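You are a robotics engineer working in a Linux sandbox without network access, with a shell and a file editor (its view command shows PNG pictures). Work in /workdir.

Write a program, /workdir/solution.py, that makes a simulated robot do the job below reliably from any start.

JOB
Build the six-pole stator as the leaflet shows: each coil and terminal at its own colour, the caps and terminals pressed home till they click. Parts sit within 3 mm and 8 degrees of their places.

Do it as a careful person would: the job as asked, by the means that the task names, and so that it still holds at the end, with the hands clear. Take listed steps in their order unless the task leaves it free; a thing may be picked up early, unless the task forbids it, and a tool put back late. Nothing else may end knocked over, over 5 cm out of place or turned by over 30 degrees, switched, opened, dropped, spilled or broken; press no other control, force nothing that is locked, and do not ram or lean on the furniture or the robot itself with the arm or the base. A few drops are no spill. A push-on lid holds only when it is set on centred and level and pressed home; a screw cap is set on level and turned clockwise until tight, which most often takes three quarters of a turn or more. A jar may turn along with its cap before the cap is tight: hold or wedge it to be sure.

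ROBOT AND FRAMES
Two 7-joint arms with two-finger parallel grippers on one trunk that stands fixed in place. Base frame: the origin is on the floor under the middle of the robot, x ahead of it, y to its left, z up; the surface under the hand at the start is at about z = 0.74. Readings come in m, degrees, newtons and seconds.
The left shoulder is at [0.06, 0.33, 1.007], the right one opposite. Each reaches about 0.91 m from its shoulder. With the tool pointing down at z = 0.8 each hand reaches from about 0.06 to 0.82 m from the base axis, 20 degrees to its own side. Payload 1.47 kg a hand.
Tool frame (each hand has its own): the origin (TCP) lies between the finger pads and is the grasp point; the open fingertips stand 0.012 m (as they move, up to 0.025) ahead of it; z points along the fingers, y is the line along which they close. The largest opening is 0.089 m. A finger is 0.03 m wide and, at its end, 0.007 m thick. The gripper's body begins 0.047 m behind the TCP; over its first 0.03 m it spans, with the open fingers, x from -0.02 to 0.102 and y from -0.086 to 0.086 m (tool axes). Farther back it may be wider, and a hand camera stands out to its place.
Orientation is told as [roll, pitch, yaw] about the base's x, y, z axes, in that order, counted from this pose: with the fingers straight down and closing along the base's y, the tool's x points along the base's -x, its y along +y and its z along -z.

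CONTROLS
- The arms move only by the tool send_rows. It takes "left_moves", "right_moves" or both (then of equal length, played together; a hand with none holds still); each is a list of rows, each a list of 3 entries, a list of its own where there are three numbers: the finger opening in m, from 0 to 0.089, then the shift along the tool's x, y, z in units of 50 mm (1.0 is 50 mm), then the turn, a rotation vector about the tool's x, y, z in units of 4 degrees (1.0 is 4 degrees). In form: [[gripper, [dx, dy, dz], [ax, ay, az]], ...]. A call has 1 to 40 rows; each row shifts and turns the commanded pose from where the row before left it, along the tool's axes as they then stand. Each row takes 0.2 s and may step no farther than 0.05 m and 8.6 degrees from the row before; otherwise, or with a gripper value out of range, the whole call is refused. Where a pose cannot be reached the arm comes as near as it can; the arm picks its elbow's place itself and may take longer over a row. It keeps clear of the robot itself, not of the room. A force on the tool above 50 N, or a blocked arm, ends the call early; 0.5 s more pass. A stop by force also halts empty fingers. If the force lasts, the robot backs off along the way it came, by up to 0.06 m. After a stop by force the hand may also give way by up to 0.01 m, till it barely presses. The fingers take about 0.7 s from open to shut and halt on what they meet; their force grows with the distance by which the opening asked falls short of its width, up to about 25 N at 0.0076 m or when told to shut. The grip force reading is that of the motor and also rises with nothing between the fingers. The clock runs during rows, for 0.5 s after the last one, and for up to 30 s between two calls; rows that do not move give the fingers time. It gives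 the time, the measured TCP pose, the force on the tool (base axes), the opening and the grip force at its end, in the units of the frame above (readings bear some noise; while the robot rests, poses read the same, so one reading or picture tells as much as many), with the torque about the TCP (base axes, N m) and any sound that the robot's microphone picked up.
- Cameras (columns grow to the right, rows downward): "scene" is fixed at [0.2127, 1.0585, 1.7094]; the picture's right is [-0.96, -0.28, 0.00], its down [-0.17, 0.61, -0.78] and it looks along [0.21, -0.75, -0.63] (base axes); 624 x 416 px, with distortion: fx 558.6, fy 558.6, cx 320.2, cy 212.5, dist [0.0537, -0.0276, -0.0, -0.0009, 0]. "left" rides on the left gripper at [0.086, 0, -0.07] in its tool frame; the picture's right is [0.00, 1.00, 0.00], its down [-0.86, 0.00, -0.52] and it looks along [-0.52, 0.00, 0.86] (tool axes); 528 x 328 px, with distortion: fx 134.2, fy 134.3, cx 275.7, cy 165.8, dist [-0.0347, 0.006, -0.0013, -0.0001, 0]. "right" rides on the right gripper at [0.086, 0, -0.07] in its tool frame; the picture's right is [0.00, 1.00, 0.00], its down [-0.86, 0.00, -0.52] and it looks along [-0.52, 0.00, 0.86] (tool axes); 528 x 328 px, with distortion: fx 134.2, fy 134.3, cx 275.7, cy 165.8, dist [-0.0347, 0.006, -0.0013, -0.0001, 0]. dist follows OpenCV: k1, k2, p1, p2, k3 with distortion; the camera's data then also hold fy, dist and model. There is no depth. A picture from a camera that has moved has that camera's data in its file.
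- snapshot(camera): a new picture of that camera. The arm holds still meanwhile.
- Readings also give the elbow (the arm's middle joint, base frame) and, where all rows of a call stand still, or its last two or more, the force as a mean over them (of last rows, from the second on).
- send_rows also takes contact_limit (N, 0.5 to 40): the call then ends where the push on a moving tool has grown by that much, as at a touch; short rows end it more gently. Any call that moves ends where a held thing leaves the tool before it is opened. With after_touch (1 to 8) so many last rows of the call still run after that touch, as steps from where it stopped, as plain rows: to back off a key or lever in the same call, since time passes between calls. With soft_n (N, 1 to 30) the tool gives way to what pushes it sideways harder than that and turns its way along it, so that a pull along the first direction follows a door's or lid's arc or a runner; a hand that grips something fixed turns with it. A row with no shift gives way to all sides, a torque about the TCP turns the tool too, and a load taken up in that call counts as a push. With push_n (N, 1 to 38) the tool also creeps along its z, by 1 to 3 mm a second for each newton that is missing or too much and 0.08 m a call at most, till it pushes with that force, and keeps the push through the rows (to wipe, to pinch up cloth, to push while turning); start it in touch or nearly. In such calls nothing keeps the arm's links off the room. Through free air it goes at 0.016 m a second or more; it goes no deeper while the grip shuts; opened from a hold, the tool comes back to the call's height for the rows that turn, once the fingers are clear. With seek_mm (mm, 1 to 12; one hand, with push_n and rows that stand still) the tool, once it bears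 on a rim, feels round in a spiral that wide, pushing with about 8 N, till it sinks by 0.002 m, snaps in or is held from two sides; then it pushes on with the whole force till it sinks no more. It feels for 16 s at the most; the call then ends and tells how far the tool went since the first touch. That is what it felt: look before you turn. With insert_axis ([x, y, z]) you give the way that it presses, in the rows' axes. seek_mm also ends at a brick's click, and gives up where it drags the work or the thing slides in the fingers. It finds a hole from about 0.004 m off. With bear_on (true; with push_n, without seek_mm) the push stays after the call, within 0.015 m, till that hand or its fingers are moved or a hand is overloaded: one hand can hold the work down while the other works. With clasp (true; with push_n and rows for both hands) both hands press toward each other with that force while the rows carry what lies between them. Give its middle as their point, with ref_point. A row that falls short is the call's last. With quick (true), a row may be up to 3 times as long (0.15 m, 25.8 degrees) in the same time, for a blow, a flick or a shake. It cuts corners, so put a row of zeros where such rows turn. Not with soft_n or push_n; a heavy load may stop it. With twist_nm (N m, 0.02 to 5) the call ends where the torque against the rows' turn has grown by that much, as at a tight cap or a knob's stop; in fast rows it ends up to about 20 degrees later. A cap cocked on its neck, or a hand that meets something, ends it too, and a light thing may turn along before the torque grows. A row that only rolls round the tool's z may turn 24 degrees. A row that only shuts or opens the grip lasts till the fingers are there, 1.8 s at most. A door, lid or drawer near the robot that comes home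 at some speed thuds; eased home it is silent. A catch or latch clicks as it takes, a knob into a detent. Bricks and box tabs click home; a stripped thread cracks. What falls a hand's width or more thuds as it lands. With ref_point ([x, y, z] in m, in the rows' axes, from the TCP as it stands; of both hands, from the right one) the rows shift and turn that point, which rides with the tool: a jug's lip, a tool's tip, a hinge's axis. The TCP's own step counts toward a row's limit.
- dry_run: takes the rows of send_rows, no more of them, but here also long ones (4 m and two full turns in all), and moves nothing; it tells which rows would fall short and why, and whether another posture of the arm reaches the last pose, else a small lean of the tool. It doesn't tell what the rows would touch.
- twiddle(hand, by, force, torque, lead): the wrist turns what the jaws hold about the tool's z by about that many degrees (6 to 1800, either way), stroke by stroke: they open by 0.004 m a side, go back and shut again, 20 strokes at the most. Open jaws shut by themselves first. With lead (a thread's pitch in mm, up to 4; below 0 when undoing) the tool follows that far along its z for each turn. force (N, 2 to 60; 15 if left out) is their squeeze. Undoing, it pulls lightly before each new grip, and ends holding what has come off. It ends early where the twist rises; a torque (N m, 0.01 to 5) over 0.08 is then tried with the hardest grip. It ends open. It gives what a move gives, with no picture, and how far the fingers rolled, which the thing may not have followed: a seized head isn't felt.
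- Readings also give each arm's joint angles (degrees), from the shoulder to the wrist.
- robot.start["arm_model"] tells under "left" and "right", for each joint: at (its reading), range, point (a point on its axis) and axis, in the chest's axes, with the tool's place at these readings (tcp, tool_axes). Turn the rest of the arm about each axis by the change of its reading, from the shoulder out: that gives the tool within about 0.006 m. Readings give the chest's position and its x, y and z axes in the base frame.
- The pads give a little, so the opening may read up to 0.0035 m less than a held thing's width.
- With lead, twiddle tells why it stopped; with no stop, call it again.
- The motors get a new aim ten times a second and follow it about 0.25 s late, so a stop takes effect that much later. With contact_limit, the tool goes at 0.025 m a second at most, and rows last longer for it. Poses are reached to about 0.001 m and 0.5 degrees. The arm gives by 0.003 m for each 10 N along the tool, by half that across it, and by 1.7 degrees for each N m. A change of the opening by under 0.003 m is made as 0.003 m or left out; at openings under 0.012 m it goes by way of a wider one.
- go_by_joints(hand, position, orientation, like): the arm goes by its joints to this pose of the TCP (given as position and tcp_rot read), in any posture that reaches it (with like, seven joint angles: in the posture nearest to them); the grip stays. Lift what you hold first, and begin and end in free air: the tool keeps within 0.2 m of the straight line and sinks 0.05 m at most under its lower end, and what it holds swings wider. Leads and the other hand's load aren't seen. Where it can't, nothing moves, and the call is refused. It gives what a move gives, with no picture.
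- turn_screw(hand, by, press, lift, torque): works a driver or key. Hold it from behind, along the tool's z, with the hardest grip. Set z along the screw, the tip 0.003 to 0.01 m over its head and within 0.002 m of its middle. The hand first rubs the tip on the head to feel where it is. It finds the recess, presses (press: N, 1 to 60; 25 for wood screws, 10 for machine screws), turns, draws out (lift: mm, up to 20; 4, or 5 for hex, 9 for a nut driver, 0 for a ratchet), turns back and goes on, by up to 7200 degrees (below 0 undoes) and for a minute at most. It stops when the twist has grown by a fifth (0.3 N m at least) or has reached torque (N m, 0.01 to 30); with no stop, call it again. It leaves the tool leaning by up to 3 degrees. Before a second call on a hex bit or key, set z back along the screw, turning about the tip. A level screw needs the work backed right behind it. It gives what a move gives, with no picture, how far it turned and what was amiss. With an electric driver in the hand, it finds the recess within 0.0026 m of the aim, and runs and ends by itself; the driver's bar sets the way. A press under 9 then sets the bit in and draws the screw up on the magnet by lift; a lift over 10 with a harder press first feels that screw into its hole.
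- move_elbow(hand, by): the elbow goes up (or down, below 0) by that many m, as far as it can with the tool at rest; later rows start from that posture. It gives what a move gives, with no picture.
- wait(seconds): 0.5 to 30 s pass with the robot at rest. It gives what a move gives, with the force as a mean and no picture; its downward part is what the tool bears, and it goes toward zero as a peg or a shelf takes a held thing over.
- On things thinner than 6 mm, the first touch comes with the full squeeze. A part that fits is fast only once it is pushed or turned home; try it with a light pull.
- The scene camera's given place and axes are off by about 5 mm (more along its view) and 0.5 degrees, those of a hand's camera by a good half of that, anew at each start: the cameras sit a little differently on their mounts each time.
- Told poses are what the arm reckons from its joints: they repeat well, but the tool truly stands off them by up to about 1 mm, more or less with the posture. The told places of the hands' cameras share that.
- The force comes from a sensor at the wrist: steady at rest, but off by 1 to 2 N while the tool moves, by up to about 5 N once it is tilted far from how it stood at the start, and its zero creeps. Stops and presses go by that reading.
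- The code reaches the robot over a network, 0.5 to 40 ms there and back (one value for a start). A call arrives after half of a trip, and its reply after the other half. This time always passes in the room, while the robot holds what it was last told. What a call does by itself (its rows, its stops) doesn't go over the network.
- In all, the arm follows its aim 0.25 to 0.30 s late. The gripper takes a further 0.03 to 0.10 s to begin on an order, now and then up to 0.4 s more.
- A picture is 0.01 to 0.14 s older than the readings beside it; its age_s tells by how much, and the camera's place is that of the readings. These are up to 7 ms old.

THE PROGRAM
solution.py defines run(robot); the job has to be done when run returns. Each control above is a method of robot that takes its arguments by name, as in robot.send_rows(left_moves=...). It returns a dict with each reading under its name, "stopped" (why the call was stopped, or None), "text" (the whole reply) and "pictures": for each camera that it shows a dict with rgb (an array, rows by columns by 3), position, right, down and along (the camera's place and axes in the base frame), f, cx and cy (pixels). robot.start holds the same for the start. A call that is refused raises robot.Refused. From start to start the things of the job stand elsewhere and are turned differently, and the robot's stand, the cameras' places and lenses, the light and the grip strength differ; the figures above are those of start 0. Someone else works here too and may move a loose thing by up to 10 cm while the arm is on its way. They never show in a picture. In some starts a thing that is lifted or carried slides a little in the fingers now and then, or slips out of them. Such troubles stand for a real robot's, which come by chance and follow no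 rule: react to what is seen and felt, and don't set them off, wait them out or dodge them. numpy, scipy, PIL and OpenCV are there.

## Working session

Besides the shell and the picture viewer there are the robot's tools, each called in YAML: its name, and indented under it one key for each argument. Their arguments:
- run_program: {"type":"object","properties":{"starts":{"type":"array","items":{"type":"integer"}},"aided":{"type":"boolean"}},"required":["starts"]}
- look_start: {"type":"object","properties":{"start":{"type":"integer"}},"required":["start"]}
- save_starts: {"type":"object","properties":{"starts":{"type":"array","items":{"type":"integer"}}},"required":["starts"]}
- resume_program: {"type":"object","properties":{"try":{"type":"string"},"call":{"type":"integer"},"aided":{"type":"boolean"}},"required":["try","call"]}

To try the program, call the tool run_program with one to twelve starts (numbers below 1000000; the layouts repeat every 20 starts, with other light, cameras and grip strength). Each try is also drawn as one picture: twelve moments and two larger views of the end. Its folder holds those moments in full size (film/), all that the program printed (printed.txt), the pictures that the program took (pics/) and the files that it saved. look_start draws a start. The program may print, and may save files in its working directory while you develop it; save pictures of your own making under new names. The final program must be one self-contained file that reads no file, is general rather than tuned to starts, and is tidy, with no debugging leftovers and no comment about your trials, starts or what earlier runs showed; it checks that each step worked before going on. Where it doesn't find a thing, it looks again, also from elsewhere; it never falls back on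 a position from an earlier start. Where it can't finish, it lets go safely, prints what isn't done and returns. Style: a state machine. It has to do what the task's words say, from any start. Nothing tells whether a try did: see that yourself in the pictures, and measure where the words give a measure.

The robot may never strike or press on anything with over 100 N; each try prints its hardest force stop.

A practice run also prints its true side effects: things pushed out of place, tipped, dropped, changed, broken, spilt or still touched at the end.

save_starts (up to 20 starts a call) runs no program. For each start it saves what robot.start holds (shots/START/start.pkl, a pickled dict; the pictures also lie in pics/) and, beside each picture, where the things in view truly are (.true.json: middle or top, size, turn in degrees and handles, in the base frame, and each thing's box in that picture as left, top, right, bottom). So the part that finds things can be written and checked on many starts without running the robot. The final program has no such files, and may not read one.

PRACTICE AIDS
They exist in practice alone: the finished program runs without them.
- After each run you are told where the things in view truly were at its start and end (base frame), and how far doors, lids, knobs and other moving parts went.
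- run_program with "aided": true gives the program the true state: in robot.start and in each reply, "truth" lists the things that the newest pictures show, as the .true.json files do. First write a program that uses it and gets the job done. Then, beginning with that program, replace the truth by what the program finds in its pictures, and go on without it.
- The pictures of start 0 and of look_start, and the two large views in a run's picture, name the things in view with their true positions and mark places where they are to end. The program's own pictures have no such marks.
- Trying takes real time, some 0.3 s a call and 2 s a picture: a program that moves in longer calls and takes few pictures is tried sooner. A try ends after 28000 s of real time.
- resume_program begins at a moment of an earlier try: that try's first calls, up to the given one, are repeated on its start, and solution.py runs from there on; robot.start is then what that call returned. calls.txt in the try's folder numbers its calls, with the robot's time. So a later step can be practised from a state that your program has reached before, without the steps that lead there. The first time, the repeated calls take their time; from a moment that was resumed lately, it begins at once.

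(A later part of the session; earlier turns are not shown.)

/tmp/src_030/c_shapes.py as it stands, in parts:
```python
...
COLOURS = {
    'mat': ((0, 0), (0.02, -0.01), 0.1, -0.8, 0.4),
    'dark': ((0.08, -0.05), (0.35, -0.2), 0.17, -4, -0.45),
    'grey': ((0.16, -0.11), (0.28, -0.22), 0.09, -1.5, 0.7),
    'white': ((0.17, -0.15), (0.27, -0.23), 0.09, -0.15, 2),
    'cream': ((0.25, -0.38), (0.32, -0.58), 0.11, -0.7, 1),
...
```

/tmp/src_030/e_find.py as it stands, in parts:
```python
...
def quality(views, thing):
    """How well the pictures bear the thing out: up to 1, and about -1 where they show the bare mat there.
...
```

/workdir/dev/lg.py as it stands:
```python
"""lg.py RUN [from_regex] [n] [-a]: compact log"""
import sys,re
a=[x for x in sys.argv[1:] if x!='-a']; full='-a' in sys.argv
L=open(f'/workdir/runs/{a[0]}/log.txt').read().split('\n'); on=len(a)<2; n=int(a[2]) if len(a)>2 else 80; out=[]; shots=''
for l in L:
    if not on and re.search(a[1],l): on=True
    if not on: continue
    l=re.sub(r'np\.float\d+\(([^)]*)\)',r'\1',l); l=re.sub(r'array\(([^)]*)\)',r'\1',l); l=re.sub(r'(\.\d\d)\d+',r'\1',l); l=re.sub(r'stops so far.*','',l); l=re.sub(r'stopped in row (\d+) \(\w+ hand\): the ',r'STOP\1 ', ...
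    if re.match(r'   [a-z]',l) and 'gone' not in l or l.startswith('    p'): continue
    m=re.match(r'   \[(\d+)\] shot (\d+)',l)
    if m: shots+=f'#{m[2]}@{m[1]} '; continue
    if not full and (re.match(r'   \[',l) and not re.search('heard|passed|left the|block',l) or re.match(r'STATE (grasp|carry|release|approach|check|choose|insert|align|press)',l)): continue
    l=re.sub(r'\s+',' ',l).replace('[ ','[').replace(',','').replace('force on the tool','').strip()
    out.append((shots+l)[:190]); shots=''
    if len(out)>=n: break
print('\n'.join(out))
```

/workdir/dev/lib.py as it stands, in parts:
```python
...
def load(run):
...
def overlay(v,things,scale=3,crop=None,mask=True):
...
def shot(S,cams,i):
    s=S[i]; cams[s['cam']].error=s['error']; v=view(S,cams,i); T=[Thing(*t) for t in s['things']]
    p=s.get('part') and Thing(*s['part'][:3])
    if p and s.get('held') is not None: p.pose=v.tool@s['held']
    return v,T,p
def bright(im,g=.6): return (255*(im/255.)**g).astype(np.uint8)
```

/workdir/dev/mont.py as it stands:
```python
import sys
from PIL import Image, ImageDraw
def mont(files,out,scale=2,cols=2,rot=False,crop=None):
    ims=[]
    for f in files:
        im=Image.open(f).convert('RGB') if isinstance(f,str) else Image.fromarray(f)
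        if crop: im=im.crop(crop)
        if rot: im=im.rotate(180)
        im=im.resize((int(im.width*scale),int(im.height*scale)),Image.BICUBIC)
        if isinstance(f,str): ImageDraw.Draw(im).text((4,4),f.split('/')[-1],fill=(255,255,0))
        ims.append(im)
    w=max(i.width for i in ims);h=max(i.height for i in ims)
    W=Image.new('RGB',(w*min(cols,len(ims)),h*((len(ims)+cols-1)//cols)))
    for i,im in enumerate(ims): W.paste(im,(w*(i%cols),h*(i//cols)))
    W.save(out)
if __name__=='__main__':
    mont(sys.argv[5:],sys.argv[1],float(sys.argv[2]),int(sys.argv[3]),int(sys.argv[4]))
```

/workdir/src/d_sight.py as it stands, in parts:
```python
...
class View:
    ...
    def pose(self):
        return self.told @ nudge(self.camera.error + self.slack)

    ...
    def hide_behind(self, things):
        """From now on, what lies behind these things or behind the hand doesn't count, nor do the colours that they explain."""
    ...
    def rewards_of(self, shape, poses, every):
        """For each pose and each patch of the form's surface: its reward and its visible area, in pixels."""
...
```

run_program:
  starts: [208,209,210,211,212,213]
  aided: true

```text
start 208: the program ran to its end; ended at 1512 s after 848 calls; force stops 0; side effects: none; picture: runs/032_start208/film.png
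truly, at the start (base frame, m): yellow-topped pole coil middle [0.385, 0.15, 0.774], turned 172.0 degrees; green-topped pole coil middle [0.526, 0.171, 0.774], turned -24.0 degrees; red-topped pole coil middle [0.287, 0.321, 0.774], turned -125.0 degrees; yellow-topped pole coil middle [0.302, 0.028, 0.774], turned 180.0 degrees; green-topped pole coil middle [0.297, 0.092, 0.774], turned -79.0 degrees; red-topped pole coil middle [0.379, 0.214, 0.774], turned 99.0 degrees; cream pole wedge middle [0.468, 0.131, 0.774], turned 74.0 degrees; cream pole wedge middle [0.566, 0.072, 0.774], turned -22.0 degrees; cream pole wedge middle [0.52, 0.333, 0.774], turned -70.0 degrees; cream pole wedge middle [0.368, 0.284, 0.774], turned -117.0 degrees; cream pole wedge middle [0.544, -0.126, 0.774], turned 131.0 degrees; cream pole wedge middle [0.255, 0.391, 0.774], turned 175.0 degrees; black connection ring middle [0.44, -0.266, 0.747], turned -180.0 degrees; white push cap middle [0.25, -0.339, 0.747], turned -97.0 degrees; white push cap middle [0.512, -0.379, 0.747], turned 58.0 degrees; white push cap middle [0.568, -0.351, 0.747], turned 0.0 degrees
truly, at the end (base frame, m): yellow-topped pole coil middle [0.42, -0.127, 0.78], turned -90.0 degrees; green-topped pole coil middle [0.462, -0.104, 0.78], turned -30.0 degrees; red-topped pole coil middle [0.379, -0.104, 0.78], turned -150.0 degrees; yellow-topped pole coil middle [0.42, -0.032, 0.78], turned 90.0 degrees; green-topped pole coil middle [0.378, -0.056, 0.78], turned 151.0 degrees; red-topped pole coil middle [0.461, -0.056, 0.78], turned 31.0 degrees; cream pole wedge middle [0.446, -0.035, 0.78], turned 60.0 degrees; cream pole wedge middle [0.471, -0.08, 0.78], turned 0.0 degrees; cream pole wedge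 middle [0.367, -0.08, 0.78], turned 180.0 degrees; cream pole wedge middle [0.395, -0.035, 0.78], turned 120.0 degrees; cream pole wedge middle [0.395, -0.124, 0.78], turned -120.0 degrees; cream pole wedge middle [0.446, -0.125, 0.78], turned -58.0 degrees; black connection ring middle [0.43, -0.08, 0.821], turned -90.0 degrees; white push cap middle [0.392, -0.01, 0.831], turned 58.0 degrees; white push cap middle [0.496, -0.08, 0.831], turned 83.0 degrees; white push cap middle [0.392, -0.151, 0.831], turned -82.0 degrees
Done.

start 209: the program ran to its end; ended at 1808 s after 971 calls; force stops 0; side effects: none; picture: runs/032_start209/film.png
truly, at the start (base frame, m): yellow-topped pole coil middle [0.246, 0.137, 0.774], turned 135.0 degrees; green-topped pole coil middle [0.369, 0.235, 0.774], turned 54.0 degrees; red-topped pole coil middle [0.339, 0.375, 0.774], turned 174.0 degrees; yellow-topped pole coil middle [0.388, 0.164, 0.774], turned 51.0 degrees; green-topped pole coil middle [0.31, 0.311, 0.774], turned -119.0 degrees; red-topped pole coil middle [0.489, 0.236, 0.774], turned -3.0 degrees; cream pole wedge middle [0.617, -0.076, 0.774], turned -178.0 degrees; cream pole wedge middle [0.301, 0.124, 0.774], turned -96.0 degrees; cream pole wedge middle [0.282, -0.012, 0.774], turned -95.0 degrees; cream pole wedge middle [0.501, 0.172, 0.774], turned -112.0 degrees; cream pole wedge middle [0.256, 0.427, 0.774], turned 131.0 degrees; cream pole wedge middle [0.48, 0.481, 0.774], turned 81.0 degrees; black connection ring middle [0.481, -0.182, 0.747], turned -90.0 degrees; white push cap middle [0.294, -0.333, 0.747], turned -77.0 degrees; white push cap middle [0.319, -0.3, 0.747], turned 12.0 degrees; white push cap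 middle [0.478, -0.34, 0.747], turned 34.0 degrees
truly, at the end (base frame, m): yellow-topped pole coil middle [0.421, -0.029, 0.78], turned -90.0 degrees; green-topped pole coil middle [0.378, 0.044, 0.78], turned 150.0 degrees; red-topped pole coil middle [0.378, -0.005, 0.78], turned -150.0 degrees; yellow-topped pole coil middle [0.42, 0.068, 0.78], turned 91.0 degrees; green-topped pole coil middle [0.461, -0.004, 0.78], turned -30.0 degrees; red-topped pole coil middle [0.461, 0.044, 0.78], turned 31.0 degrees; cream pole wedge middle [0.447, -0.025, 0.78], turned -60.0 degrees; cream pole wedge middle [0.446, 0.065, 0.78], turned 60.0 degrees; cream pole wedge middle [0.471, 0.02, 0.78], turned 0.0 degrees; cream pole wedge middle [0.394, 0.065, 0.78], turned 121.0 degrees; cream pole wedge middle [0.368, 0.02, 0.78], turned -180.0 degrees; cream pole wedge middle [0.395, -0.025, 0.78], turned -120.0 degrees; black connection ring middle [0.431, 0.021, 0.821], turned -90.0 degrees; white push cap middle [0.496, 0.02, 0.831], turned -2.0 degrees; white push cap middle [0.391, 0.09, 0.831], turned 126.0 degrees; white push cap middle [0.392, -0.051, 0.831], turned -40.0 degrees
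Done.

start 210: the program ran to its end; ended at 543 s after 241 calls; force stops 0; side effects: none; picture: runs/032_start210/film.png
truly, at the start (base frame, m): yellow-topped pole coil middle [0.392, 0.135, 0.774], turned -104.0 degrees; green-topped pole coil middle [0.63, 0.323, 0.774], turned 138.0 degrees; red-topped pole coil middle [0.423, 0.387, 0.774], turned 131.0 degrees; yellow-topped pole coil middle [0.567, 0.211, 0.774], turned 41.0 degrees; green-topped pole coil middle [0.402, 0.214, 0.774], turned -58.0 degrees; red-topped pole coil middle [0.403, 0.313, 0.774], turned 39.0 degrees; cream pole wedge middle [0.633, 0.145, 0.774], turned -152.0 degrees; cream pole wedge middle [0.511, 0.299, 0.774], turned 108.0 degrees; cream pole wedge middle [0.704, 0.032, 0.774], turned -39.0 degrees; cream pole wedge middle [0.686, 0.166, 0.774], turned -156.0 degrees; cream pole wedge middle [0.569, 0.348, 0.774], turned -177.0 degrees; cream pole wedge middle [0.57, 0.301, 0.774], turned -22.0 degrees; black connection ring middle [0.523, -0.102, 0.747], turned -2.0 degrees; white push cap middle [0.488, -0.229, 0.747], turned 78.0 degrees; white push cap middle [0.638, -0.214, 0.747], turned -51.0 degrees; white push cap middle [0.619, -0.279, 0.747], turned -161.0 degrees
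truly, at the end (base frame, m): yellow-topped pole coil middle [0.52, 0.021, 0.78], turned -90.0 degrees; green-topped pole coil middle [0.51, 0.075, 0.761], turned -30.0 degrees; red-topped pole coil middle [0.423, 0.387, 0.774], turned 131.0 degrees; yellow-topped pole coil middle [0.52, 0.118, 0.78], turned 90.0 degrees; green-topped pole coil middle [0.561, 0.046, 0.78], turned -29.0 degrees; red-topped pole coil middle [0.403, 0.313, 0.774], turned 39.0 degrees; cream pole wedge middle [0.633, 0.145, 0.774], turned -152.0 degrees; cream pole wedge middle [0.511, 0.299, 0.774], turned 108.0 degrees; cream pole wedge middle [0.704, 0.032, 0.774], turned -39.0 degrees; cream pole wedge middle [0.686, 0.166, 0.774], turned -156.0 degrees; cream pole wedge middle [0.569, 0.348, 0.774], turned -177.0 degrees; cream pole wedge middle [0.57, 0.301, 0.774], turned -22.0 degrees; black connection ring middle [0.523, -0.102, 0.747], turned -2.0 degrees; white push cap middle [0.488, -0.229, 0.747], turned 78.0 degrees; white push cap middle [0.638, -0.214, 0.747], turned -51.0 degrees; white push cap middle [0.619, -0.279, 0.747], turned -161.0 degrees
Not done: green coil at 150 degrees, red coil at 30 degrees, red coil at 210 degrees, wedge at 0 degrees, wedge at 60 degrees, wedge at 120 degrees, wedge at 180 degrees, wedge at 240 degrees, wedge at 300 degrees, ring at 0 degrees, cap at 0 degrees, cap at 112 degrees, cap at -112 degrees, red terminal at 210 degrees, green terminal at 180 degrees, yellow terminal at 150 degrees

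start 211: the program ran to its end; ended at 533 s after 224 calls; force stops 0; side effects: none; picture: runs/032_start211/film.png
truly, at the start (base frame, m): yellow-topped pole coil middle [0.4, 0.141, 0.774], turned -26.0 degrees; green-topped pole coil middle [0.541, 0.322, 0.774], turned -124.0 degrees; red-topped pole coil middle [0.465, 0.413, 0.774], turned 133.0 degrees; yellow-topped pole coil middle [0.724, 0.225, 0.774], turned 31.0 degrees; green-topped pole coil middle [0.571, 0.228, 0.774], turned 153.0 degrees; red-topped pole coil middle [0.62, 0.429, 0.774], turned -44.0 degrees; cream pole wedge middle [0.843, 0.428, 0.774], turned 78.0 degrees; cream pole wedge middle [0.744, 0.127, 0.774], turned 173.0 degrees; cream pole wedge middle [0.715, 0.285, 0.774], turned 124.0 degrees; cream pole wedge middle [0.632, 0.205, 0.774], turned 148.0 degrees; cream pole wedge middle [0.464, 0.287, 0.774], turned -73.0 degrees; cream pole wedge middle [0.689, 0.541, 0.774], turned -34.0 degrees; black connection ring middle [0.586, -0.13, 0.747], turned -111.0 degrees; white push cap middle [0.465, -0.257, 0.747], turned 64.0 degrees; white push cap middle [0.609, -0.3, 0.747], turned 40.0 degrees; white push cap middle [0.712, -0.355, 0.747], turned 44.0 degrees
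truly, at the end (base frame, m): yellow-topped pole coil middle [0.57, 0.119, 0.78], turned 90.0 degrees; green-topped pole coil middle [0.541, 0.322, 0.774], turned -124.0 degrees; red-topped pole coil middle [0.465, 0.413, 0.774], turned 133.0 degrees; yellow-topped pole coil middle [0.57, 0.022, 0.78], turned -90.0 degrees; green-topped pole coil middle [0.571, 0.228, 0.774], turned 153.0 degrees; red-topped pole coil middle [0.62, 0.429, 0.774], turned -44.0 degrees; cream pole wedge middle [0.843, 0.428, 0.774], turned 78.0 degrees; cream pole wedge middle [0.744, 0.127, 0.774], turned 173.0 degrees; cream pole wedge middle [0.715, 0.285, 0.774], turned 124.0 degrees; cream pole wedge middle [0.632, 0.205, 0.774], turned 148.0 degrees; cream pole wedge middle [0.464, 0.287, 0.774], turned -73.0 degrees; cream pole wedge middle [0.689, 0.541, 0.774], turned -34.0 degrees; black connection ring middle [0.586, -0.13, 0.747], turned -111.0 degrees; white push cap middle [0.465, -0.257, 0.747], turned 64.0 degrees; white push cap middle [0.609, -0.3, 0.747], turned 40.0 degrees; white push cap middle [0.712, -0.355, 0.747], turned 44.0 degrees
Not done: green coil at 150 degrees, green coil at 330 degrees, red coil at 30 degrees, red coil at 210 degrees, wedge at 0 degrees, wedge at 60 degrees, wedge at 120 degrees, wedge at 180 degrees, wedge at 240 degrees, wedge at 300 degrees, ring at 0 degrees, cap at 0 degrees, cap at 112 degrees, cap at -112 degrees, red terminal at 210 degrees, green terminal at 180 degrees, yellow terminal at 150 degrees

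start 212: the program ran to its end; ended at 2121 s after 1030 calls; force stops 0; side effects: none; picture: runs/032_start212/film.png
truly, at the start (base frame, m): yellow-topped pole coil middle [0.34, 0.142, 0.774], turned 22.0 degrees; green-topped pole coil middle [0.364, 0.23, 0.774], turned -42.0 degrees; red-topped pole coil middle [0.273, 0.333, 0.774], turned 26.0 degrees; yellow-topped pole coil middle [0.511, 0.113, 0.774], turned 135.0 degrees; green-topped pole coil middle [0.256, 0.095, 0.774], turned 67.0 degrees; red-topped pole coil middle [0.338, 0.306, 0.774], turned -76.0 degrees; cream pole wedge middle [0.563, -0.03, 0.774], turned -153.0 degrees; cream pole wedge middle [0.512, 0.297, 0.774], turned 97.0 degrees; cream pole wedge middle [0.529, 0.236, 0.774], turned 123.0 degrees; cream pole wedge middle [0.239, 0.192, 0.774], turned -2.0 degrees; cream pole wedge middle [0.483, 0.341, 0.774], turned -19.0 degrees; cream pole wedge middle [0.575, 0.148, 0.774], turned -119.0 degrees; black connection ring middle [0.513, -0.214, 0.747], turned -85.0 degrees; white push cap middle [0.257, -0.346, 0.747], turned 171.0 degrees; white push cap middle [0.355, -0.42, 0.747], turned 26.0 degrees; white push cap middle [0.4, -0.296, 0.747], turned -80.0 degrees
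truly, at the end (base frame, m): yellow-topped pole coil middle [0.42, 0.017, 0.78], turned 91.0 degrees; green-topped pole coil middle [0.461, -0.054, 0.78], turned -29.0 degrees; red-topped pole coil middle [0.378, -0.054, 0.78], turned -151.0 degrees; yellow-topped pole coil middle [0.42, -0.079, 0.78], turned -90.0 degrees; green-topped pole coil middle [0.378, -0.006, 0.78], turned 151.0 degrees; red-topped pole coil middle [0.462, -0.006, 0.78], turned 30.0 degrees; cream pole wedge middle [0.472, -0.031, 0.78], turned 0.0 degrees; cream pole wedge middle [0.394, -0.075, 0.78], turned -120.0 degrees; cream pole wedge middle [0.369, -0.03, 0.78], turned -180.0 degrees; cream pole wedge middle [0.446, -0.075, 0.78], turned -59.0 degrees; cream pole wedge middle [0.446, 0.015, 0.78], turned 60.0 degrees; black connection ring middle [0.431, -0.03, 0.821], turned -90.0 degrees; white push cap middle [0.496, -0.03, 0.832], turned 179.0 degrees; white push cap middle [0.392, -0.1, 0.831], turned -101.0 degrees; white push cap middle [0.391, 0.04, 0.831], turned 122.0 degrees; yellow phase terminal middle [0.371, -0.144, 0.747], turned 11.0 degrees
Not done: cap at 0 degrees, red terminal at 210 degrees, green terminal at 180 degrees, yellow terminal at 150 degrees

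start 213: the program ran to its end; ended at 1799 s after 943 calls; force stops 0; side effects: none; picture: runs/032_start213/film.png
truly, at the start (base frame, m): yellow-topped pole coil middle [0.306, -0.012, 0.774], turned -32.0 degrees; green-topped pole coil middle [0.495, 0.195, 0.774], turned 124.0 degrees; red-topped pole coil middle [0.436, 0.364, 0.774], turned -164.0 degrees; yellow-topped pole coil middle [0.474, 0.122, 0.774], turned 98.0 degrees; green-topped pole coil middle [0.413, 0.212, 0.774], turned -102.0 degrees; red-topped pole coil middle [0.599, 0.27, 0.774], turned 61.0 degrees; cream pole wedge middle [0.669, 0.27, 0.774], turned 142.0 degrees; cream pole wedge middle [0.617, -0.03, 0.774], turned -63.0 degrees; cream pole wedge middle [0.375, 0.093, 0.774], turned -17.0 degrees; cream pole wedge middle [0.36, -0.002, 0.774], turned -162.0 degrees; cream pole wedge middle [0.463, 0.284, 0.774], turned -125.0 degrees; cream pole wedge middle [0.293, 0.185, 0.774], turned 164.0 degrees; black connection ring middle [0.557, -0.245, 0.747], turned 107.0 degrees; white push cap middle [0.478, -0.45, 0.747], turned 147.0 degrees; white push cap middle [0.391, -0.35, 0.747], turned -26.0 degrees; white push cap middle [0.439, -0.304, 0.747], turned -95.0 degrees
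truly, at the end (base frame, m): yellow-topped pole coil middle [0.47, 0.019, 0.78], turned 91.0 degrees; green-topped pole coil middle [0.511, -0.054, 0.78], turned -30.0 degrees; red-topped pole coil middle [0.428, -0.055, 0.78], turned -150.0 degrees; yellow-topped pole coil middle [0.47, -0.078, 0.78], turned -90.0 degrees; green-topped pole coil middle [0.428, -0.006, 0.78], turned 150.0 degrees; red-topped pole coil middle [0.512, -0.006, 0.78], turned 31.0 degrees; cream pole wedge middle [0.495, -0.074, 0.78], turned -60.0 degrees; cream pole wedge middle [0.496, 0.016, 0.78], turned 61.0 degrees; cream pole wedge middle [0.443, 0.015, 0.78], turned 120.0 degrees; cream pole wedge middle [0.523, -0.03, 0.78], turned 0.0 degrees; cream pole wedge middle [0.444, -0.076, 0.78], turned -120.0 degrees; cream pole wedge middle [0.419, -0.03, 0.78], turned -180.0 degrees; black connection ring middle [0.48, -0.031, 0.821], turned -90.0 degrees; white push cap middle [0.442, 0.04, 0.831], turned 70.0 degrees; white push cap middle [0.546, -0.03, 0.831], turned -132.0 degrees; yellow phase terminal middle [0.424, -0.004, 0.836], turned 134.0 degrees
Not done: yellow terminal at 150 degrees
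```

```bash
cd /workdir; python3 dev/sm.py 032 | sed 's/ F[-0-9.,]*/ F/g'; for s in 211 213; do echo == $s; python3 dev/lg.py 032_start$s "FORCED" 1000 | grep -vE "^(refined|peck)" | tail -28 | cut -c1-170; done
```

```text
032_start208  j | coR p0 | coR p0 | coR p-1 | coL p0 | coL p34 p34 p0 | coL p33 p0 | weL p13 | weL p13 | weL p14 | weL p14 | weR p14 | weL p45 p45 p13 | riR F DROP SEAR | caR SEAR | caR p4 p5 p0 RATT P24 | caR F DROP SEAR P24 | caR F DROP SEAR P24 | teR F DROP SEAR P18 | teR j p2 RATT j P12 | teR F DROP SEAR | teR> j | teR p11 p11 p10 p10 p11 p10 p11 p9 p10 p11 p10 p10 p11 p9 p11 p9 p10 p9 p10 PUT_ RELO | teR p1 RATT P24 REPO
032_start209  j | coL F DROP SEAR j | coL> LET_ SEAR | coR> j | coR | coR p0 | coL p1 | coL p0 | coL DROP SEAR | coL> | coL> | coL p35 p0 | coL F DROP SEAR | coL> | coL p0 | coL p0 | weL F DROP SEAR | weL p14 | weL j F DROP SEAR | weL j p13 | weL p14 | weL p43 p46 p13 | riL F DROP SEAR | caR p0 RATT P24 | caR p0 RATT P18 | caR p1 RATT P31 | teR p0 RATT P24 | teL j F DROP SEAR P12 | teR F DROP SEAR j NONE SEAR | teL> NONE SEAR j | teL> | teL | teL p2 RATT P24 REPO
032_start210  | coR p0 | coL p-1 | coL p35 p35 p35 p-2 | coL F DROP SEAR NONE SEAR j NONE SEAR NONE SEAR NONE SEAR NONE SEAR NONE SEAR REPO
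032_start211  j j | coR SEAR | coL p0 | coL p0 | coL SEAR | coL SEAR | coL SEAR | coL SEAR | coL j SEAR | coL SEAR | coL SEAR REPO
032_start212  j j | coR j F DROP SEAR | coR> LET_ SEAR | coL> j LET_ SEAR j | coL> j LET_ SEAR | coL> | coL p0 | coL p0 | coL p35 p-1 | coL p0 | coL p0 | coL F DROP SEAR | coL> LET_ SEAR | coL> | coL p0 | weL F DROP SEAR | weL p12 | weL p13 | weL F DROP SEAR | weL p14 | weL F DROP SEAR j | riR p0 | caR p0 RATT P31 | caR p0 RATT P24 | caR F DROP SEAR* REPO
032_start213  j | coR p0 | coR p-1 | coL j p0 | coL j p0 | coL p0 | coL p2 | weL p14 | weL p12 | weL F DROP SEAR | weL j F DROP SEAR | weL F DROP SEAR | weL j p13 | riR j p0 | caR p0 RATT P24 | caR F DROP SEAR P12 | caR SEAR | caR p1 RATT P31 | teR j j PUT_ j RELO j | teR | teR j PUT_ j RELO j | teR j j PUT_ j RELO j j | teR> j DROP SEAR j | teR p1 RATT P18 | teR p2 RATT P24 | teR> | teR | teR F DROP SEAR NONE SEAR | teR> SEAR j NONE SEAR j | teR> NONE SEAR NONE SEAR | teR> NONE SEAR REPO
== 211

== 213
missing [] [248. -620. 936. 556.] [([-1.3 0.1 -2.1] [0.2 7.4 1.2]) ([-0.2 -0.3 0.7] [1.9 0.3 -1.7])]
NONE yellow terminal 431.8 -15.1 80.6 yaw -161.5 tilt 25.1
STATE search None
#177@898 #178@901 #179@904 #180@906 found yellow terminal 411.9 -11.2 82.1 yaw -84.1 tilt 31.7 0.31
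added yellow terminal 429.5 -1.9 120.6 yaw 26.0 tilt 154.8 0.3
missing [] [248. -620. 936. 556.] [([-1.3 0.1 -2.1] [0.2 7.4 1.2]) ([-0.2 -0.3 0.7] [1.9 0.3 -1.7])]
plan yellow terminal 429.5 -1.9 120.6 yaw 26.0 tilt 154.8 right None cost 11.6 pick [62.6 22.5 -75.2] goal [354. 50.8 747. ] [0. 0. -145.]
#181@910 #182@912 refined [(0.76 0.37) (0.76 0.29)]
seen yellow terminal 427.8 -4.6 120.6 yaw 3.4 tilt 163.5 0.37 (0.37 360.69) [3.1 22.3]
NONE yellow terminal 427.8 -4.6 120.6 yaw 3.4 tilt 163.5
STATE search None
#183@915 #184@918 #185@921 #186@924 found yellow terminal 414.0 -12.0 82.6 yaw 71.2 tilt 25.1 0.37
added yellow terminal 413.6 -6.6 80.1 yaw 52.8 tilt 19.3 0.44
missing [] [248. -620. 936. 556.] [([-1.3 0.1 -2.1] [0.2 7.4 1.2]) ([-0.2 -0.3 0.7] [1.9 0.3 -1.7])]
NONE yellow terminal 413.6 -6.6 80.1 yaw 52.8 tilt 19.3
STATE search None
#187@926 #188@929 #189@932 #190@935 found yellow terminal 411.7 -1.7 81.3 yaw 128.8 tilt 29.3 0.31
added yellow terminal 428.4 -9.0 119.8 yaw -41.7 tilt 156.0 0.37
missing [] [248. -620. 936. 556.] [([-1.3 0.1 -2.1] [0.2 7.4 1.2]) ([-0.2 -0.3 0.7] [1.9 0.3 -1.7])]
plan yellow terminal 428.4 -9.0 119.8 yaw -41.7 tilt 156.0 right None cost 8.9 pick [-0. -36. -41.7] goal [319.5 60. 747. ] [0. 30. 180.]
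#191@938 #192@940 refined [(0.82 0.39) (0.8 0.33)]
seen yellow terminal 426.2 -6.1 119.1 yaw -31.2 tilt 166.7 0.38 (0.47 461.25) [3.7 11.5]
NONE yellow terminal 426.2 -6.1 119.1 yaw -31.2 tilt 166.7
STATE search None
missing [('terminal' 'yellow')] [248. -620. 936. 556.] [([-1.3 0.1 -2.1] [0.2 7.4 1.2]) ([-0.2 -0.3 0.7] [1.9 0.3 -1.7])]
STATE finish None
STATE report None
```

```bash
cd /workdir; python3 dev/lg.py 032_start212 "STATE grasp \('cap'" 1000 | grep -vE "^(refined|peck|missing)" | cut -c1-160 | tail -62
```

```text
press 18 [0.4 0.2 -0.6] 0
press 24 [0.3 0.2 -0.9] 0
[667] send r t1264 n5 [390. 40. 862.3] [-1.3 0.6 150.2] F [-3.3 -4.1 32.7] w 0.0 heard: snap
press 31 [-0.4 -0.2 -1.8] 1
STATE note_seated ('cap' 112)
plan cap 353.4 -420.0 0.0 yaw -15.7 tilt 0.0 right Step(kind='cap' colour='' angle=-112) cost 0.5 pick [-0. -0. -105.7] goal [390.7 -100. 824. ] [0. 0. 128.]
#144@672 #145@674 refined [(1.68 0.74)]
seen cap 354.1 -419.8 0.0 yaw -16.3 tilt 0.0 0.73 (0.91 286.55) [0.7 0.6]
#146@679 held (0.12 224.75) ([-1.3 0.6 -0.2] [-0. 0. 0.])
#147@683 base [-0.1 -0.1 0.3] housing 419.1 -29.7 0.3 yaw -0.1 tilt 0.0 1.4
STATE rattle ('cap' -112)
rattle [0.1 0.2 -0.5]
#148@694 base [-0.2 -0.3 -0. ] housing 419.0 -29.9 -0.0 yaw -0.0 tilt 0.0 1.37
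check (0.57 156.44) [0.2 0.1 2. ] [-0.1 0.3 0. ]
press 12 [1.1 0.3 -0.3] 0
press 18 [1. 0.4 -0.6] 0
[701] send r t1319 n5 [390.9 -100.2 862.2] [-1.1 0.1 119.6] F [-3.1 -3.3 23.1] w 0.0 heard: snap
press 24 [0.4 0.1 -1.6] 1
STATE note_seated ('cap' -112)
plan cap 256.1 -346.4 0.0 yaw -5.4 tilt 0.0 right Step(kind='cap' colour='' angle=0) cost 1.4 pick [0. -15. 174.6] goal [495.2 -29.7 824. ] [0. -15. 180.]
#149@706 #150@708 refined [(1.57 0.79)]
seen cap 256.3 -346.2 0.0 yaw -13.7 tilt 0.0 0.78 (0.75 319.25) [0.3 8.3]
#151@714 held (0.12 254.93) ([-1.7 -0.  0.8] [0. 0. -0.])
#152@719 base [-0.2 -0.1 0.4] housing 419.0 -29.7 0.4 yaw -0.1 tilt 0.0 1.25
FORCED DROP cap [0.3 0.5 5.4]
STATE dropped ('cap' 0)
STATE search ('cap' 0)
#153@731 #154@734 #155@736 #156@739 found cap 297.7 236.3 0.0 yaw -8.2 tilt 0.0 0.25
added cap 297.0 238.5 0.0 yaw 5.8 tilt 0.0 0.02
#157@746 #158@749 #159@752 #160@758 #161@761 #162@764 found cap 192.1 440.1 0.0 yaw 6.4 tilt 0.0 0.35
added cap 189.4 444.3 7.5 yaw 125.0 tilt 90.0 0.27
#163@771 #164@774 #165@776 #166@779 #167@785 #168@787 found cap 191.4 -447.1 0.0 yaw -2.1 tilt 0.0 0.26
added cap 194.5 -461.6 7.5 yaw -80.4 tilt 90.0 0.27
STATE search None
#169@794 #170@797 #171@800 #172@806 #173@809 #174@812 found cap 185.5 458.9 7.5 yaw 146.8 tilt 90.0 0.31
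added cap 187.8 456.7 7.5 yaw 148.5 tilt 90.0 0.24
#175@818 #176@825 #177@829 #178@832 #179@835 #180@837 found cap 184.0 458.6 7.5 yaw 153.4 tilt 90.0 0.31
added cap 193.8 453.3 0.0 yaw 0.2 tilt 0.0 0.22
STATE search None
#181@844 #182@847 #183@849 #184@854 #185@857 #186@859 found cap 192.9 454.4 0.0 yaw -15.8 tilt 0.0 0.31
added cap 196.4 461.5 7.5 yaw 91.1 tilt 90.0 0.26
#187@866 #188@869 #189@872 #190@877 #191@880 #192@883 found cap 191.8 455.5 0.0 yaw -24.4 tilt 0.0 0.25
added cap 187.4 457.5 7.5 yaw 153.8 tilt 90.0 0.23
STATE search None
#193@890 #194@893 #195@896 #196@902 #197@905 #198@908 found cap 193.2 455.7 0.0 yaw -14.5 tilt 0.0 0.41
added cap 196.9 461.5 7.5 yaw 90.1 tilt 90.0 0.26
#199@915 #200@918 #201@921 #202@926 #203@929 #204@932 found cap 193.2 455.7 0.0 yaw -14.5 tilt 0.0 0.36
added cap 199.2 460.6 7.5 yaw 71.8 tilt 90.0 0.27
STATE search None
#205@939 #206@942 #207@945 #208@950 #209@953 #210@956 found cap 185.0 455.5 7.5 yaw 169.4 tilt 90.0 0.28
added cap 195.9 461.1 7.5 yaw 102.0 tilt 90.0 0.28
#211@963 #212@966 #213@969 #214@974 #215@977 #216@979 found cap 192.5 455.4 0.0 yaw -15.3 tilt 0.0 0.30
added cap 194.4 466.2 7.5 yaw 101.9 tilt 90.0 0.29
STATE search None
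#217@985 #218@988 #219@991 #220@997 #221@1000 #222@1003 found cap 195.2 465.9 7.5 yaw 108.4 tilt 90.0 0.33
added cap 188.8 458.8 7.5 yaw 172.2 tilt 90.0 0.28
#223@1011 #224@1014 #225@1017 #226@1022 #227@1024 #228@1027 found cap 192.4 -432.4 0.0 yaw -2.6 tilt 0.0 0.28
added cap 193.8 -427.8 7.5 yaw 89.4 tilt 90.0 0.31
STATE search None
STATE finish None
STATE report None
```

```bash
cd /workdir; python3 dev/lg.py 032_start211 "STATE survey" 1000 | grep -vE "^(peck|missing)" | cut -c1-160 | sed -n '1,200p' | grep -vE "^refined|^#.*refined" | head -90; cat /tmp/v.py
```

```text
STATE survey None
#0@6 #1@8 found housing 566.3 70.1 0.0 yaw 179.2 tilt 0.0 0.55
found leaflet 810.3 36.3 0.0 yaw -6.1 tilt 0.0 0.82
found leaflet 812.2 35.6 0.0 yaw -2.2 tilt 0.0 0.80
found ring 575.1 -125.3 0.0 yaw -20.4 tilt 0.0 0.68
found block 450.5 -144.8 0.0 yaw 179.6 tilt 0.0 0.79
found red coil 618.0 429.9 0.0 yaw -43.9 tilt 0.0 0.52
found green coil 541.3 323.3 0.0 yaw -119.3 tilt 0.0 0.50
found green coil 571.9 227.7 0.0 yaw 155.1 tilt 0.0 0.47
found red coil 467.5 413.1 0.0 yaw -47.7 tilt 0.0 0.46
found yellow coil 399.1 142.2 0.0 yaw -20.4 tilt 0.0 0.43
found yellow coil 723.1 224.3 0.0 yaw -147.1 tilt 0.0 0.39
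found wedge 464.3 286.1 0.0 yaw -63.7 tilt 0.0 0.80
found wedge 632.3 205.4 0.0 yaw 146.4 tilt 0.0 0.78
found wedge 716.0 284.9 0.0 yaw 105.9 tilt 0.0 0.78
found wedge 689.4 541.3 0.0 yaw -25.2 tilt 0.0 0.77
found wedge 745.9 127.1 0.0 yaw 168.5 tilt 0.0 0.75
found wedge 844.1 428.9 0.0 yaw 100.7 tilt 0.0 0.72
found yellow terminal 426.3 -153.6 7.0 yaw -69.0 tilt 90.0 0.77
found green terminal 442.8 -80.3 7.0 yaw 4.1 tilt 90.0 0.74
found red terminal 384.4 -97.0 7.0 yaw -70.0 tilt 90.0 0.66
found cap 609.3 -302.2 0.0 yaw -38.6 tilt 0.0 0.87
found cap 713.8 -358.1 0.0 yaw 6.6 tilt 0.0 0.83
found cap 464.9 -257.8 0.0 yaw 3.0 tilt 0.0 0.80
added leaflet 812.2 35.6 0.0 yaw -2.2 tilt 0.0 1.0
added ring 576.8 -126.4 0.0 yaw -21.2 tilt 0.0 0.84
added block 450.7 -145.6 0.0 yaw 180.0 tilt 0.0 0.86
added red coil 618.2 430.1 -0.0 yaw -44.5 tilt 0.0 0.67
added green coil 541.7 324.2 0.0 yaw -123.8 tilt 0.0 0.73
added green coil 572.6 227.1 0.0 yaw 153.1 tilt 0.0 0.66
added red coil 466.4 412.8 -0.0 yaw 133.6 tilt 0.0 0.68
added yellow coil 399.2 141.4 0.0 yaw -25.6 tilt 0.0 0.79
added yellow coil 723.3 224.4 -0.0 yaw 31.7 tilt 0.0 0.72
added wedge 465.0 286.5 -0.0 yaw -73.3 tilt 0.0 0.59
added wedge 631.7 205.5 -0.0 yaw 147.5 tilt 0.0 0.68
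added wedge 715.0 286.3 0.0 yaw 123.7 tilt 0.0 0.7
added wedge 689.3 540.6 -0.0 yaw -33.0 tilt 0.0 0.62
added wedge 744.7 127.2 -0.0 yaw 172.5 tilt 0.0 0.6
added wedge 844.1 428.5 -0.0 yaw 76.7 tilt 0.0 0.68
added yellow terminal 426.1 -152.9 7.0 yaw -67.1 tilt 90.0 0.64
added green terminal 442.3 -81.0 7.0 yaw 2.7 tilt 90.0 0.51
added red terminal 385.2 -96.7 7.0 yaw -69.0 tilt 90.0 0.67
added cap 609.8 -301.7 0.1 yaw -38.2 tilt 0.0 0.69
added cap 713.4 -356.8 0.0 yaw 8.2 tilt 0.0 0.68
added cap 465.3 -257.5 0.1 yaw 13.2 tilt 0.0 0.75
plan yellow coil 399.2 141.4 0.0 yaw -25.6 tilt 0.0 right Step(kind='coil' colour='yellow' angle=270) cost 0.5 pick [0. -0. 154.4] goal [571.1 21.9 746. ] [-0. 
#19@69 gone wedge 631.7 205.5 -0.0 yaw 147.5 tilt 0.0 -0.02 54.24
STATE search ('yellow coil' 270)
#20@75 #21@78 #22@81 #23@84 gone red coil 466.4 412.8 -0.0 yaw 133.6 tilt 0.0 -0.05 221.24
found red coil 463.3 411.7 0.0 yaw -71.1 tilt 0.0 0.30
found wedge 630.1 205.0 0.0 yaw 145.6 tilt 0.0 0.82
added red coil 465.6 412.6 -0.0 yaw 135.1 tilt 0.0 0.76
added wedge 630.7 205.4 -0.0 yaw 147.5 tilt 0.0 0.66
plan yellow coil 399.2 141.4 0.0 yaw -25.6 tilt 0.0 left Step(kind='coil' colour='yellow' angle=90) cost 0.0 pick [0. -0. 154.4] goal [571.3 116.3 746. ] [0. 0.
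seen yellow coil 397.8 142.0 0.0 yaw -25.5 tilt 0.0 0.79 (0.44 1873.41) [1.5 0.1]
#26@93 held (0.45 1499.36) ([0.8 -0.2 0.1] [0.3 0.  0.5])
#27@97 base [-1.7 0.9 0.1] housing 569.4 70.0 0.1 yaw -0.1 tilt 0.0 1.59
#28@106 base [-1.9 0.9 0.2] housing 569.3 70.0 0.2 yaw -0.1 tilt 0.0 1.59
check (0.29 765.34) [0.1 0.1 -0.4] [-0.3 -0.1 0.7]
STATE note_seated ('yellow coil' 90)
plan yellow coil 723.3 224.4 -0.0 yaw 31.7 tilt 0.0 left Step(kind='coil' colour='yellow' angle=270) cost 0.0 pick [0. 0. -148.3] goal [571.1 21.9 746. ] [-0. -
seen yellow coil 722.2 224.5 -0.0 yaw 31.4 tilt 0.0 0.76 (0.41 1871.49) [1.1 0.3]
#31@116 held (0.39 1483.09) ([0.3 0.1 -1. ] [-0.4 -0.2 0.5])
#32@121 base [-1.8 1.2 0.1] housing 569.4 70.3 0.1 yaw -0.0 tilt 0.0 1.59
#33@129 base [-1.8 1.2 0.2] housing 569.4 70.3 0.2 yaw -0.0 tilt 0.0 1.6
check (0.33 787.70) [-0.4 -0.2 0.5] [-0.1 -0.1 0.8]
STATE note_seated ('yellow coil' 270)
plan green coil 572.6 227.1 0.0 yaw 153.1 tilt 0.0 left Step(kind='coil' colour='green' angle=330) cost 0.0 pick [-0. -0. -26.9] goal [612. 45.4 746. ] [-0. 0. 
#34@132 gone red coil 465.6 412.6 -0.0 yaw 135.1 tilt 0.0 -0.20 101.77
STATE search ('green coil' 330)
#35@135 #36@138 #37@141 #38@144 found red coil 464.8 413.5 0.0 yaw 136.8 tilt 0.0 0.52
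added red coil 465.6 412.3 0.0 yaw 132.8 tilt 0.0 0.73
plan green coil 572.6 227.1 0.0 yaw 153.1 tilt 0.0 left Step(kind='coil' colour='green' angle=330) cost 0.0 pick [-0. -0. -26.9] goal [612. 45.4 746. ] [-0. 0. 
#39@147 gone red coil 465.6 412.3 0.0 yaw 132.8 tilt 0.0 -0.17 133.27
STATE search ('green coil' 330)
#40@151 #41@153 #42@156 #43@159 found red coil 465.5 414.2 0.0 yaw 135.8 tilt 0.0 0.53
added red coil 465.8 412.3 -0.0 yaw 132.4 tilt 0.0 0.73
plan green coil 572.6 227.1 0.0 yaw 153.1 tilt 0.0 left Step(kind='coil' colour='green' angle=330) cost 0.0 pick [-0. -0. -26.9] goal [612. 45.4 746. ] [-0. 0. 
#44@162 gone red coil 465.8 412.3 -0.0 yaw 132.4 tilt 0.0 -0.20 102.62
STATE search ('green coil' 330)
#45@166 #46@169 #47@172 #48@175 found red coil 466.2 413.0 0.0 yaw -47.6 tilt 0.0 0.57
added red coil 465.6 412.4 0.0 yaw 132.9 tilt 0.0 0.7
plan green coil 572.6 227.1 0.0 yaw 153.1 tilt 0.0 left Step(kind='coil' colour='green' angle=330) cost 0.0 pick [-0. -0. -26.9] goal [612. 45.4 746. ] [-0. 0. 
#49@178 gone red coil 465.6 412.4 0.0 yaw 132.9 tilt 0.0 -0.20 102.59
STATE search ('green coil' 330)
#50@181 #51@184 #52@186 #53@189 found red coil 466.4 413.4 0.0 yaw 135.2 tilt 0.0 0.55
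added red coil 465.6 412.4 -0.0 yaw 132.9 tilt 0.0 0.68
plan green coil 572.6 227.1 0.0 yaw 153.1 tilt 0.0 left Step(kind='coil' colour='green' angle=330) cost 0.0 pick [-0. -0. -26.9] goal [612. 45.4 746. ] [-0. 0. 
#54@195 gone red coil 465.6 412.4 -0.0 yaw 132.9 tilt 0.0 -0.20 113.75
STATE search ('green coil' 330)
"""v.py RUN i j k [-s scale] [-r radius]: overlays"""
exec(open('/workdir/dev/lib.py').read())
a=sys.argv[1:]; opt=lambda k,d:(float(a[a.index(k)+1]) if k in a else d)
S,cams=load(a[0]); idx=[int(x) for x in itertools.takewhile(str.isdigit,a[1:])]; ims=[]; sc=int(opt('-s',3)); r=int(opt('-r',80))
for i in idx:
    v,T,p=shot(S,cams,i); T=[t for t in T if p is None or np.linalg.norm(t.centre-p.centre)>1e-4]
    c=np.array([opt('-x',0),opt('-y',0),opt('-z',780)])*MM if '-x' in a else p.centre
    show=[] if '-n' in a else [t for t in T if t.kind!='leaflet' and np.linalg.norm(t.centre-c)<0.15]+([p] if '-p' not in a else [])
    ims.append(bright(overlay(v,show,sc,(c,r),False),.75))
n=int(opt('-c',4))
while len(ims)%n and len(ims)>n: ims.append(ims[0]*0)
cv2.imwrite('/tmp/a.png',np.vstack([np.hstack(ims[k:k+n]) for k in range(0,len(ims),n)])[...,::-1])
```

```bash
cd /workdir; cat > /tmp/t62.py <<'EOF'
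exec(open('/workdir/dev/lib.py').read())
S,cams=load('032_start211'); ims=[]
for i,c in ((34,(0.4656,0.4126,0.774)),(39,(0.4656,0.4126,0.774)),(19,(0.6317,0.2055,0.774))):
    v,T,p=shot(S,cams,i); t=min(T,key=lambda t:np.linalg.norm(t.centre-c))
    a=cv2.resize(v.rgb.astype(np.uint8)[::-1,::-1],None,fx=1,fy=1); ims.append(np.vstack([cv2.resize(bright(a),(480,298)),bright(overlay(v,[t],8,(t.centre,30),True))]))
    v.hide_behind([o for o in T if o is not t]); r,ar=v.rewards_of(t.shape,t.pose[None],1); print(i,t,np.linalg.norm(v.pose[:3,3]-t.centre),quality([v],t),{list(COLOURS)[k]:(round(float(r[0][t.shape.paint==k].sum()),1),round(float(ar[0][t.shape.paint==k].sum()),1)) for k in set(t.shape.paint)})
cv2.imwrite('/tmp/a.png',np.hstack(ims)[...,::-1])
EOF
python3 /tmp/t62.py
```

```text
34 red coil 0.26190150025442654 (np.float64(-0.20361393860131513), np.float64(101.77334749168274)) {'wire': (0.0, 0.0), 'red': (0.0, 0.0), 'grey': (-64.7, 71.3), 'dark': (28.2, 30.5)}
39 red coil 0.26197659200877255 (np.float64(-0.17886989399270412), np.float64(133.27690014139395)) {'wire': (-0.4, 0.4), 'red': (0.0, 0.0), 'grey': (-77.2, 99.4), 'dark': (30.6, 33.5)}
19 wedge 0.2861508001143107 (np.float64(-0.02288611823515211), np.float64(54.24231759773321)) {'cream': (-1.4, 54.2)}
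```

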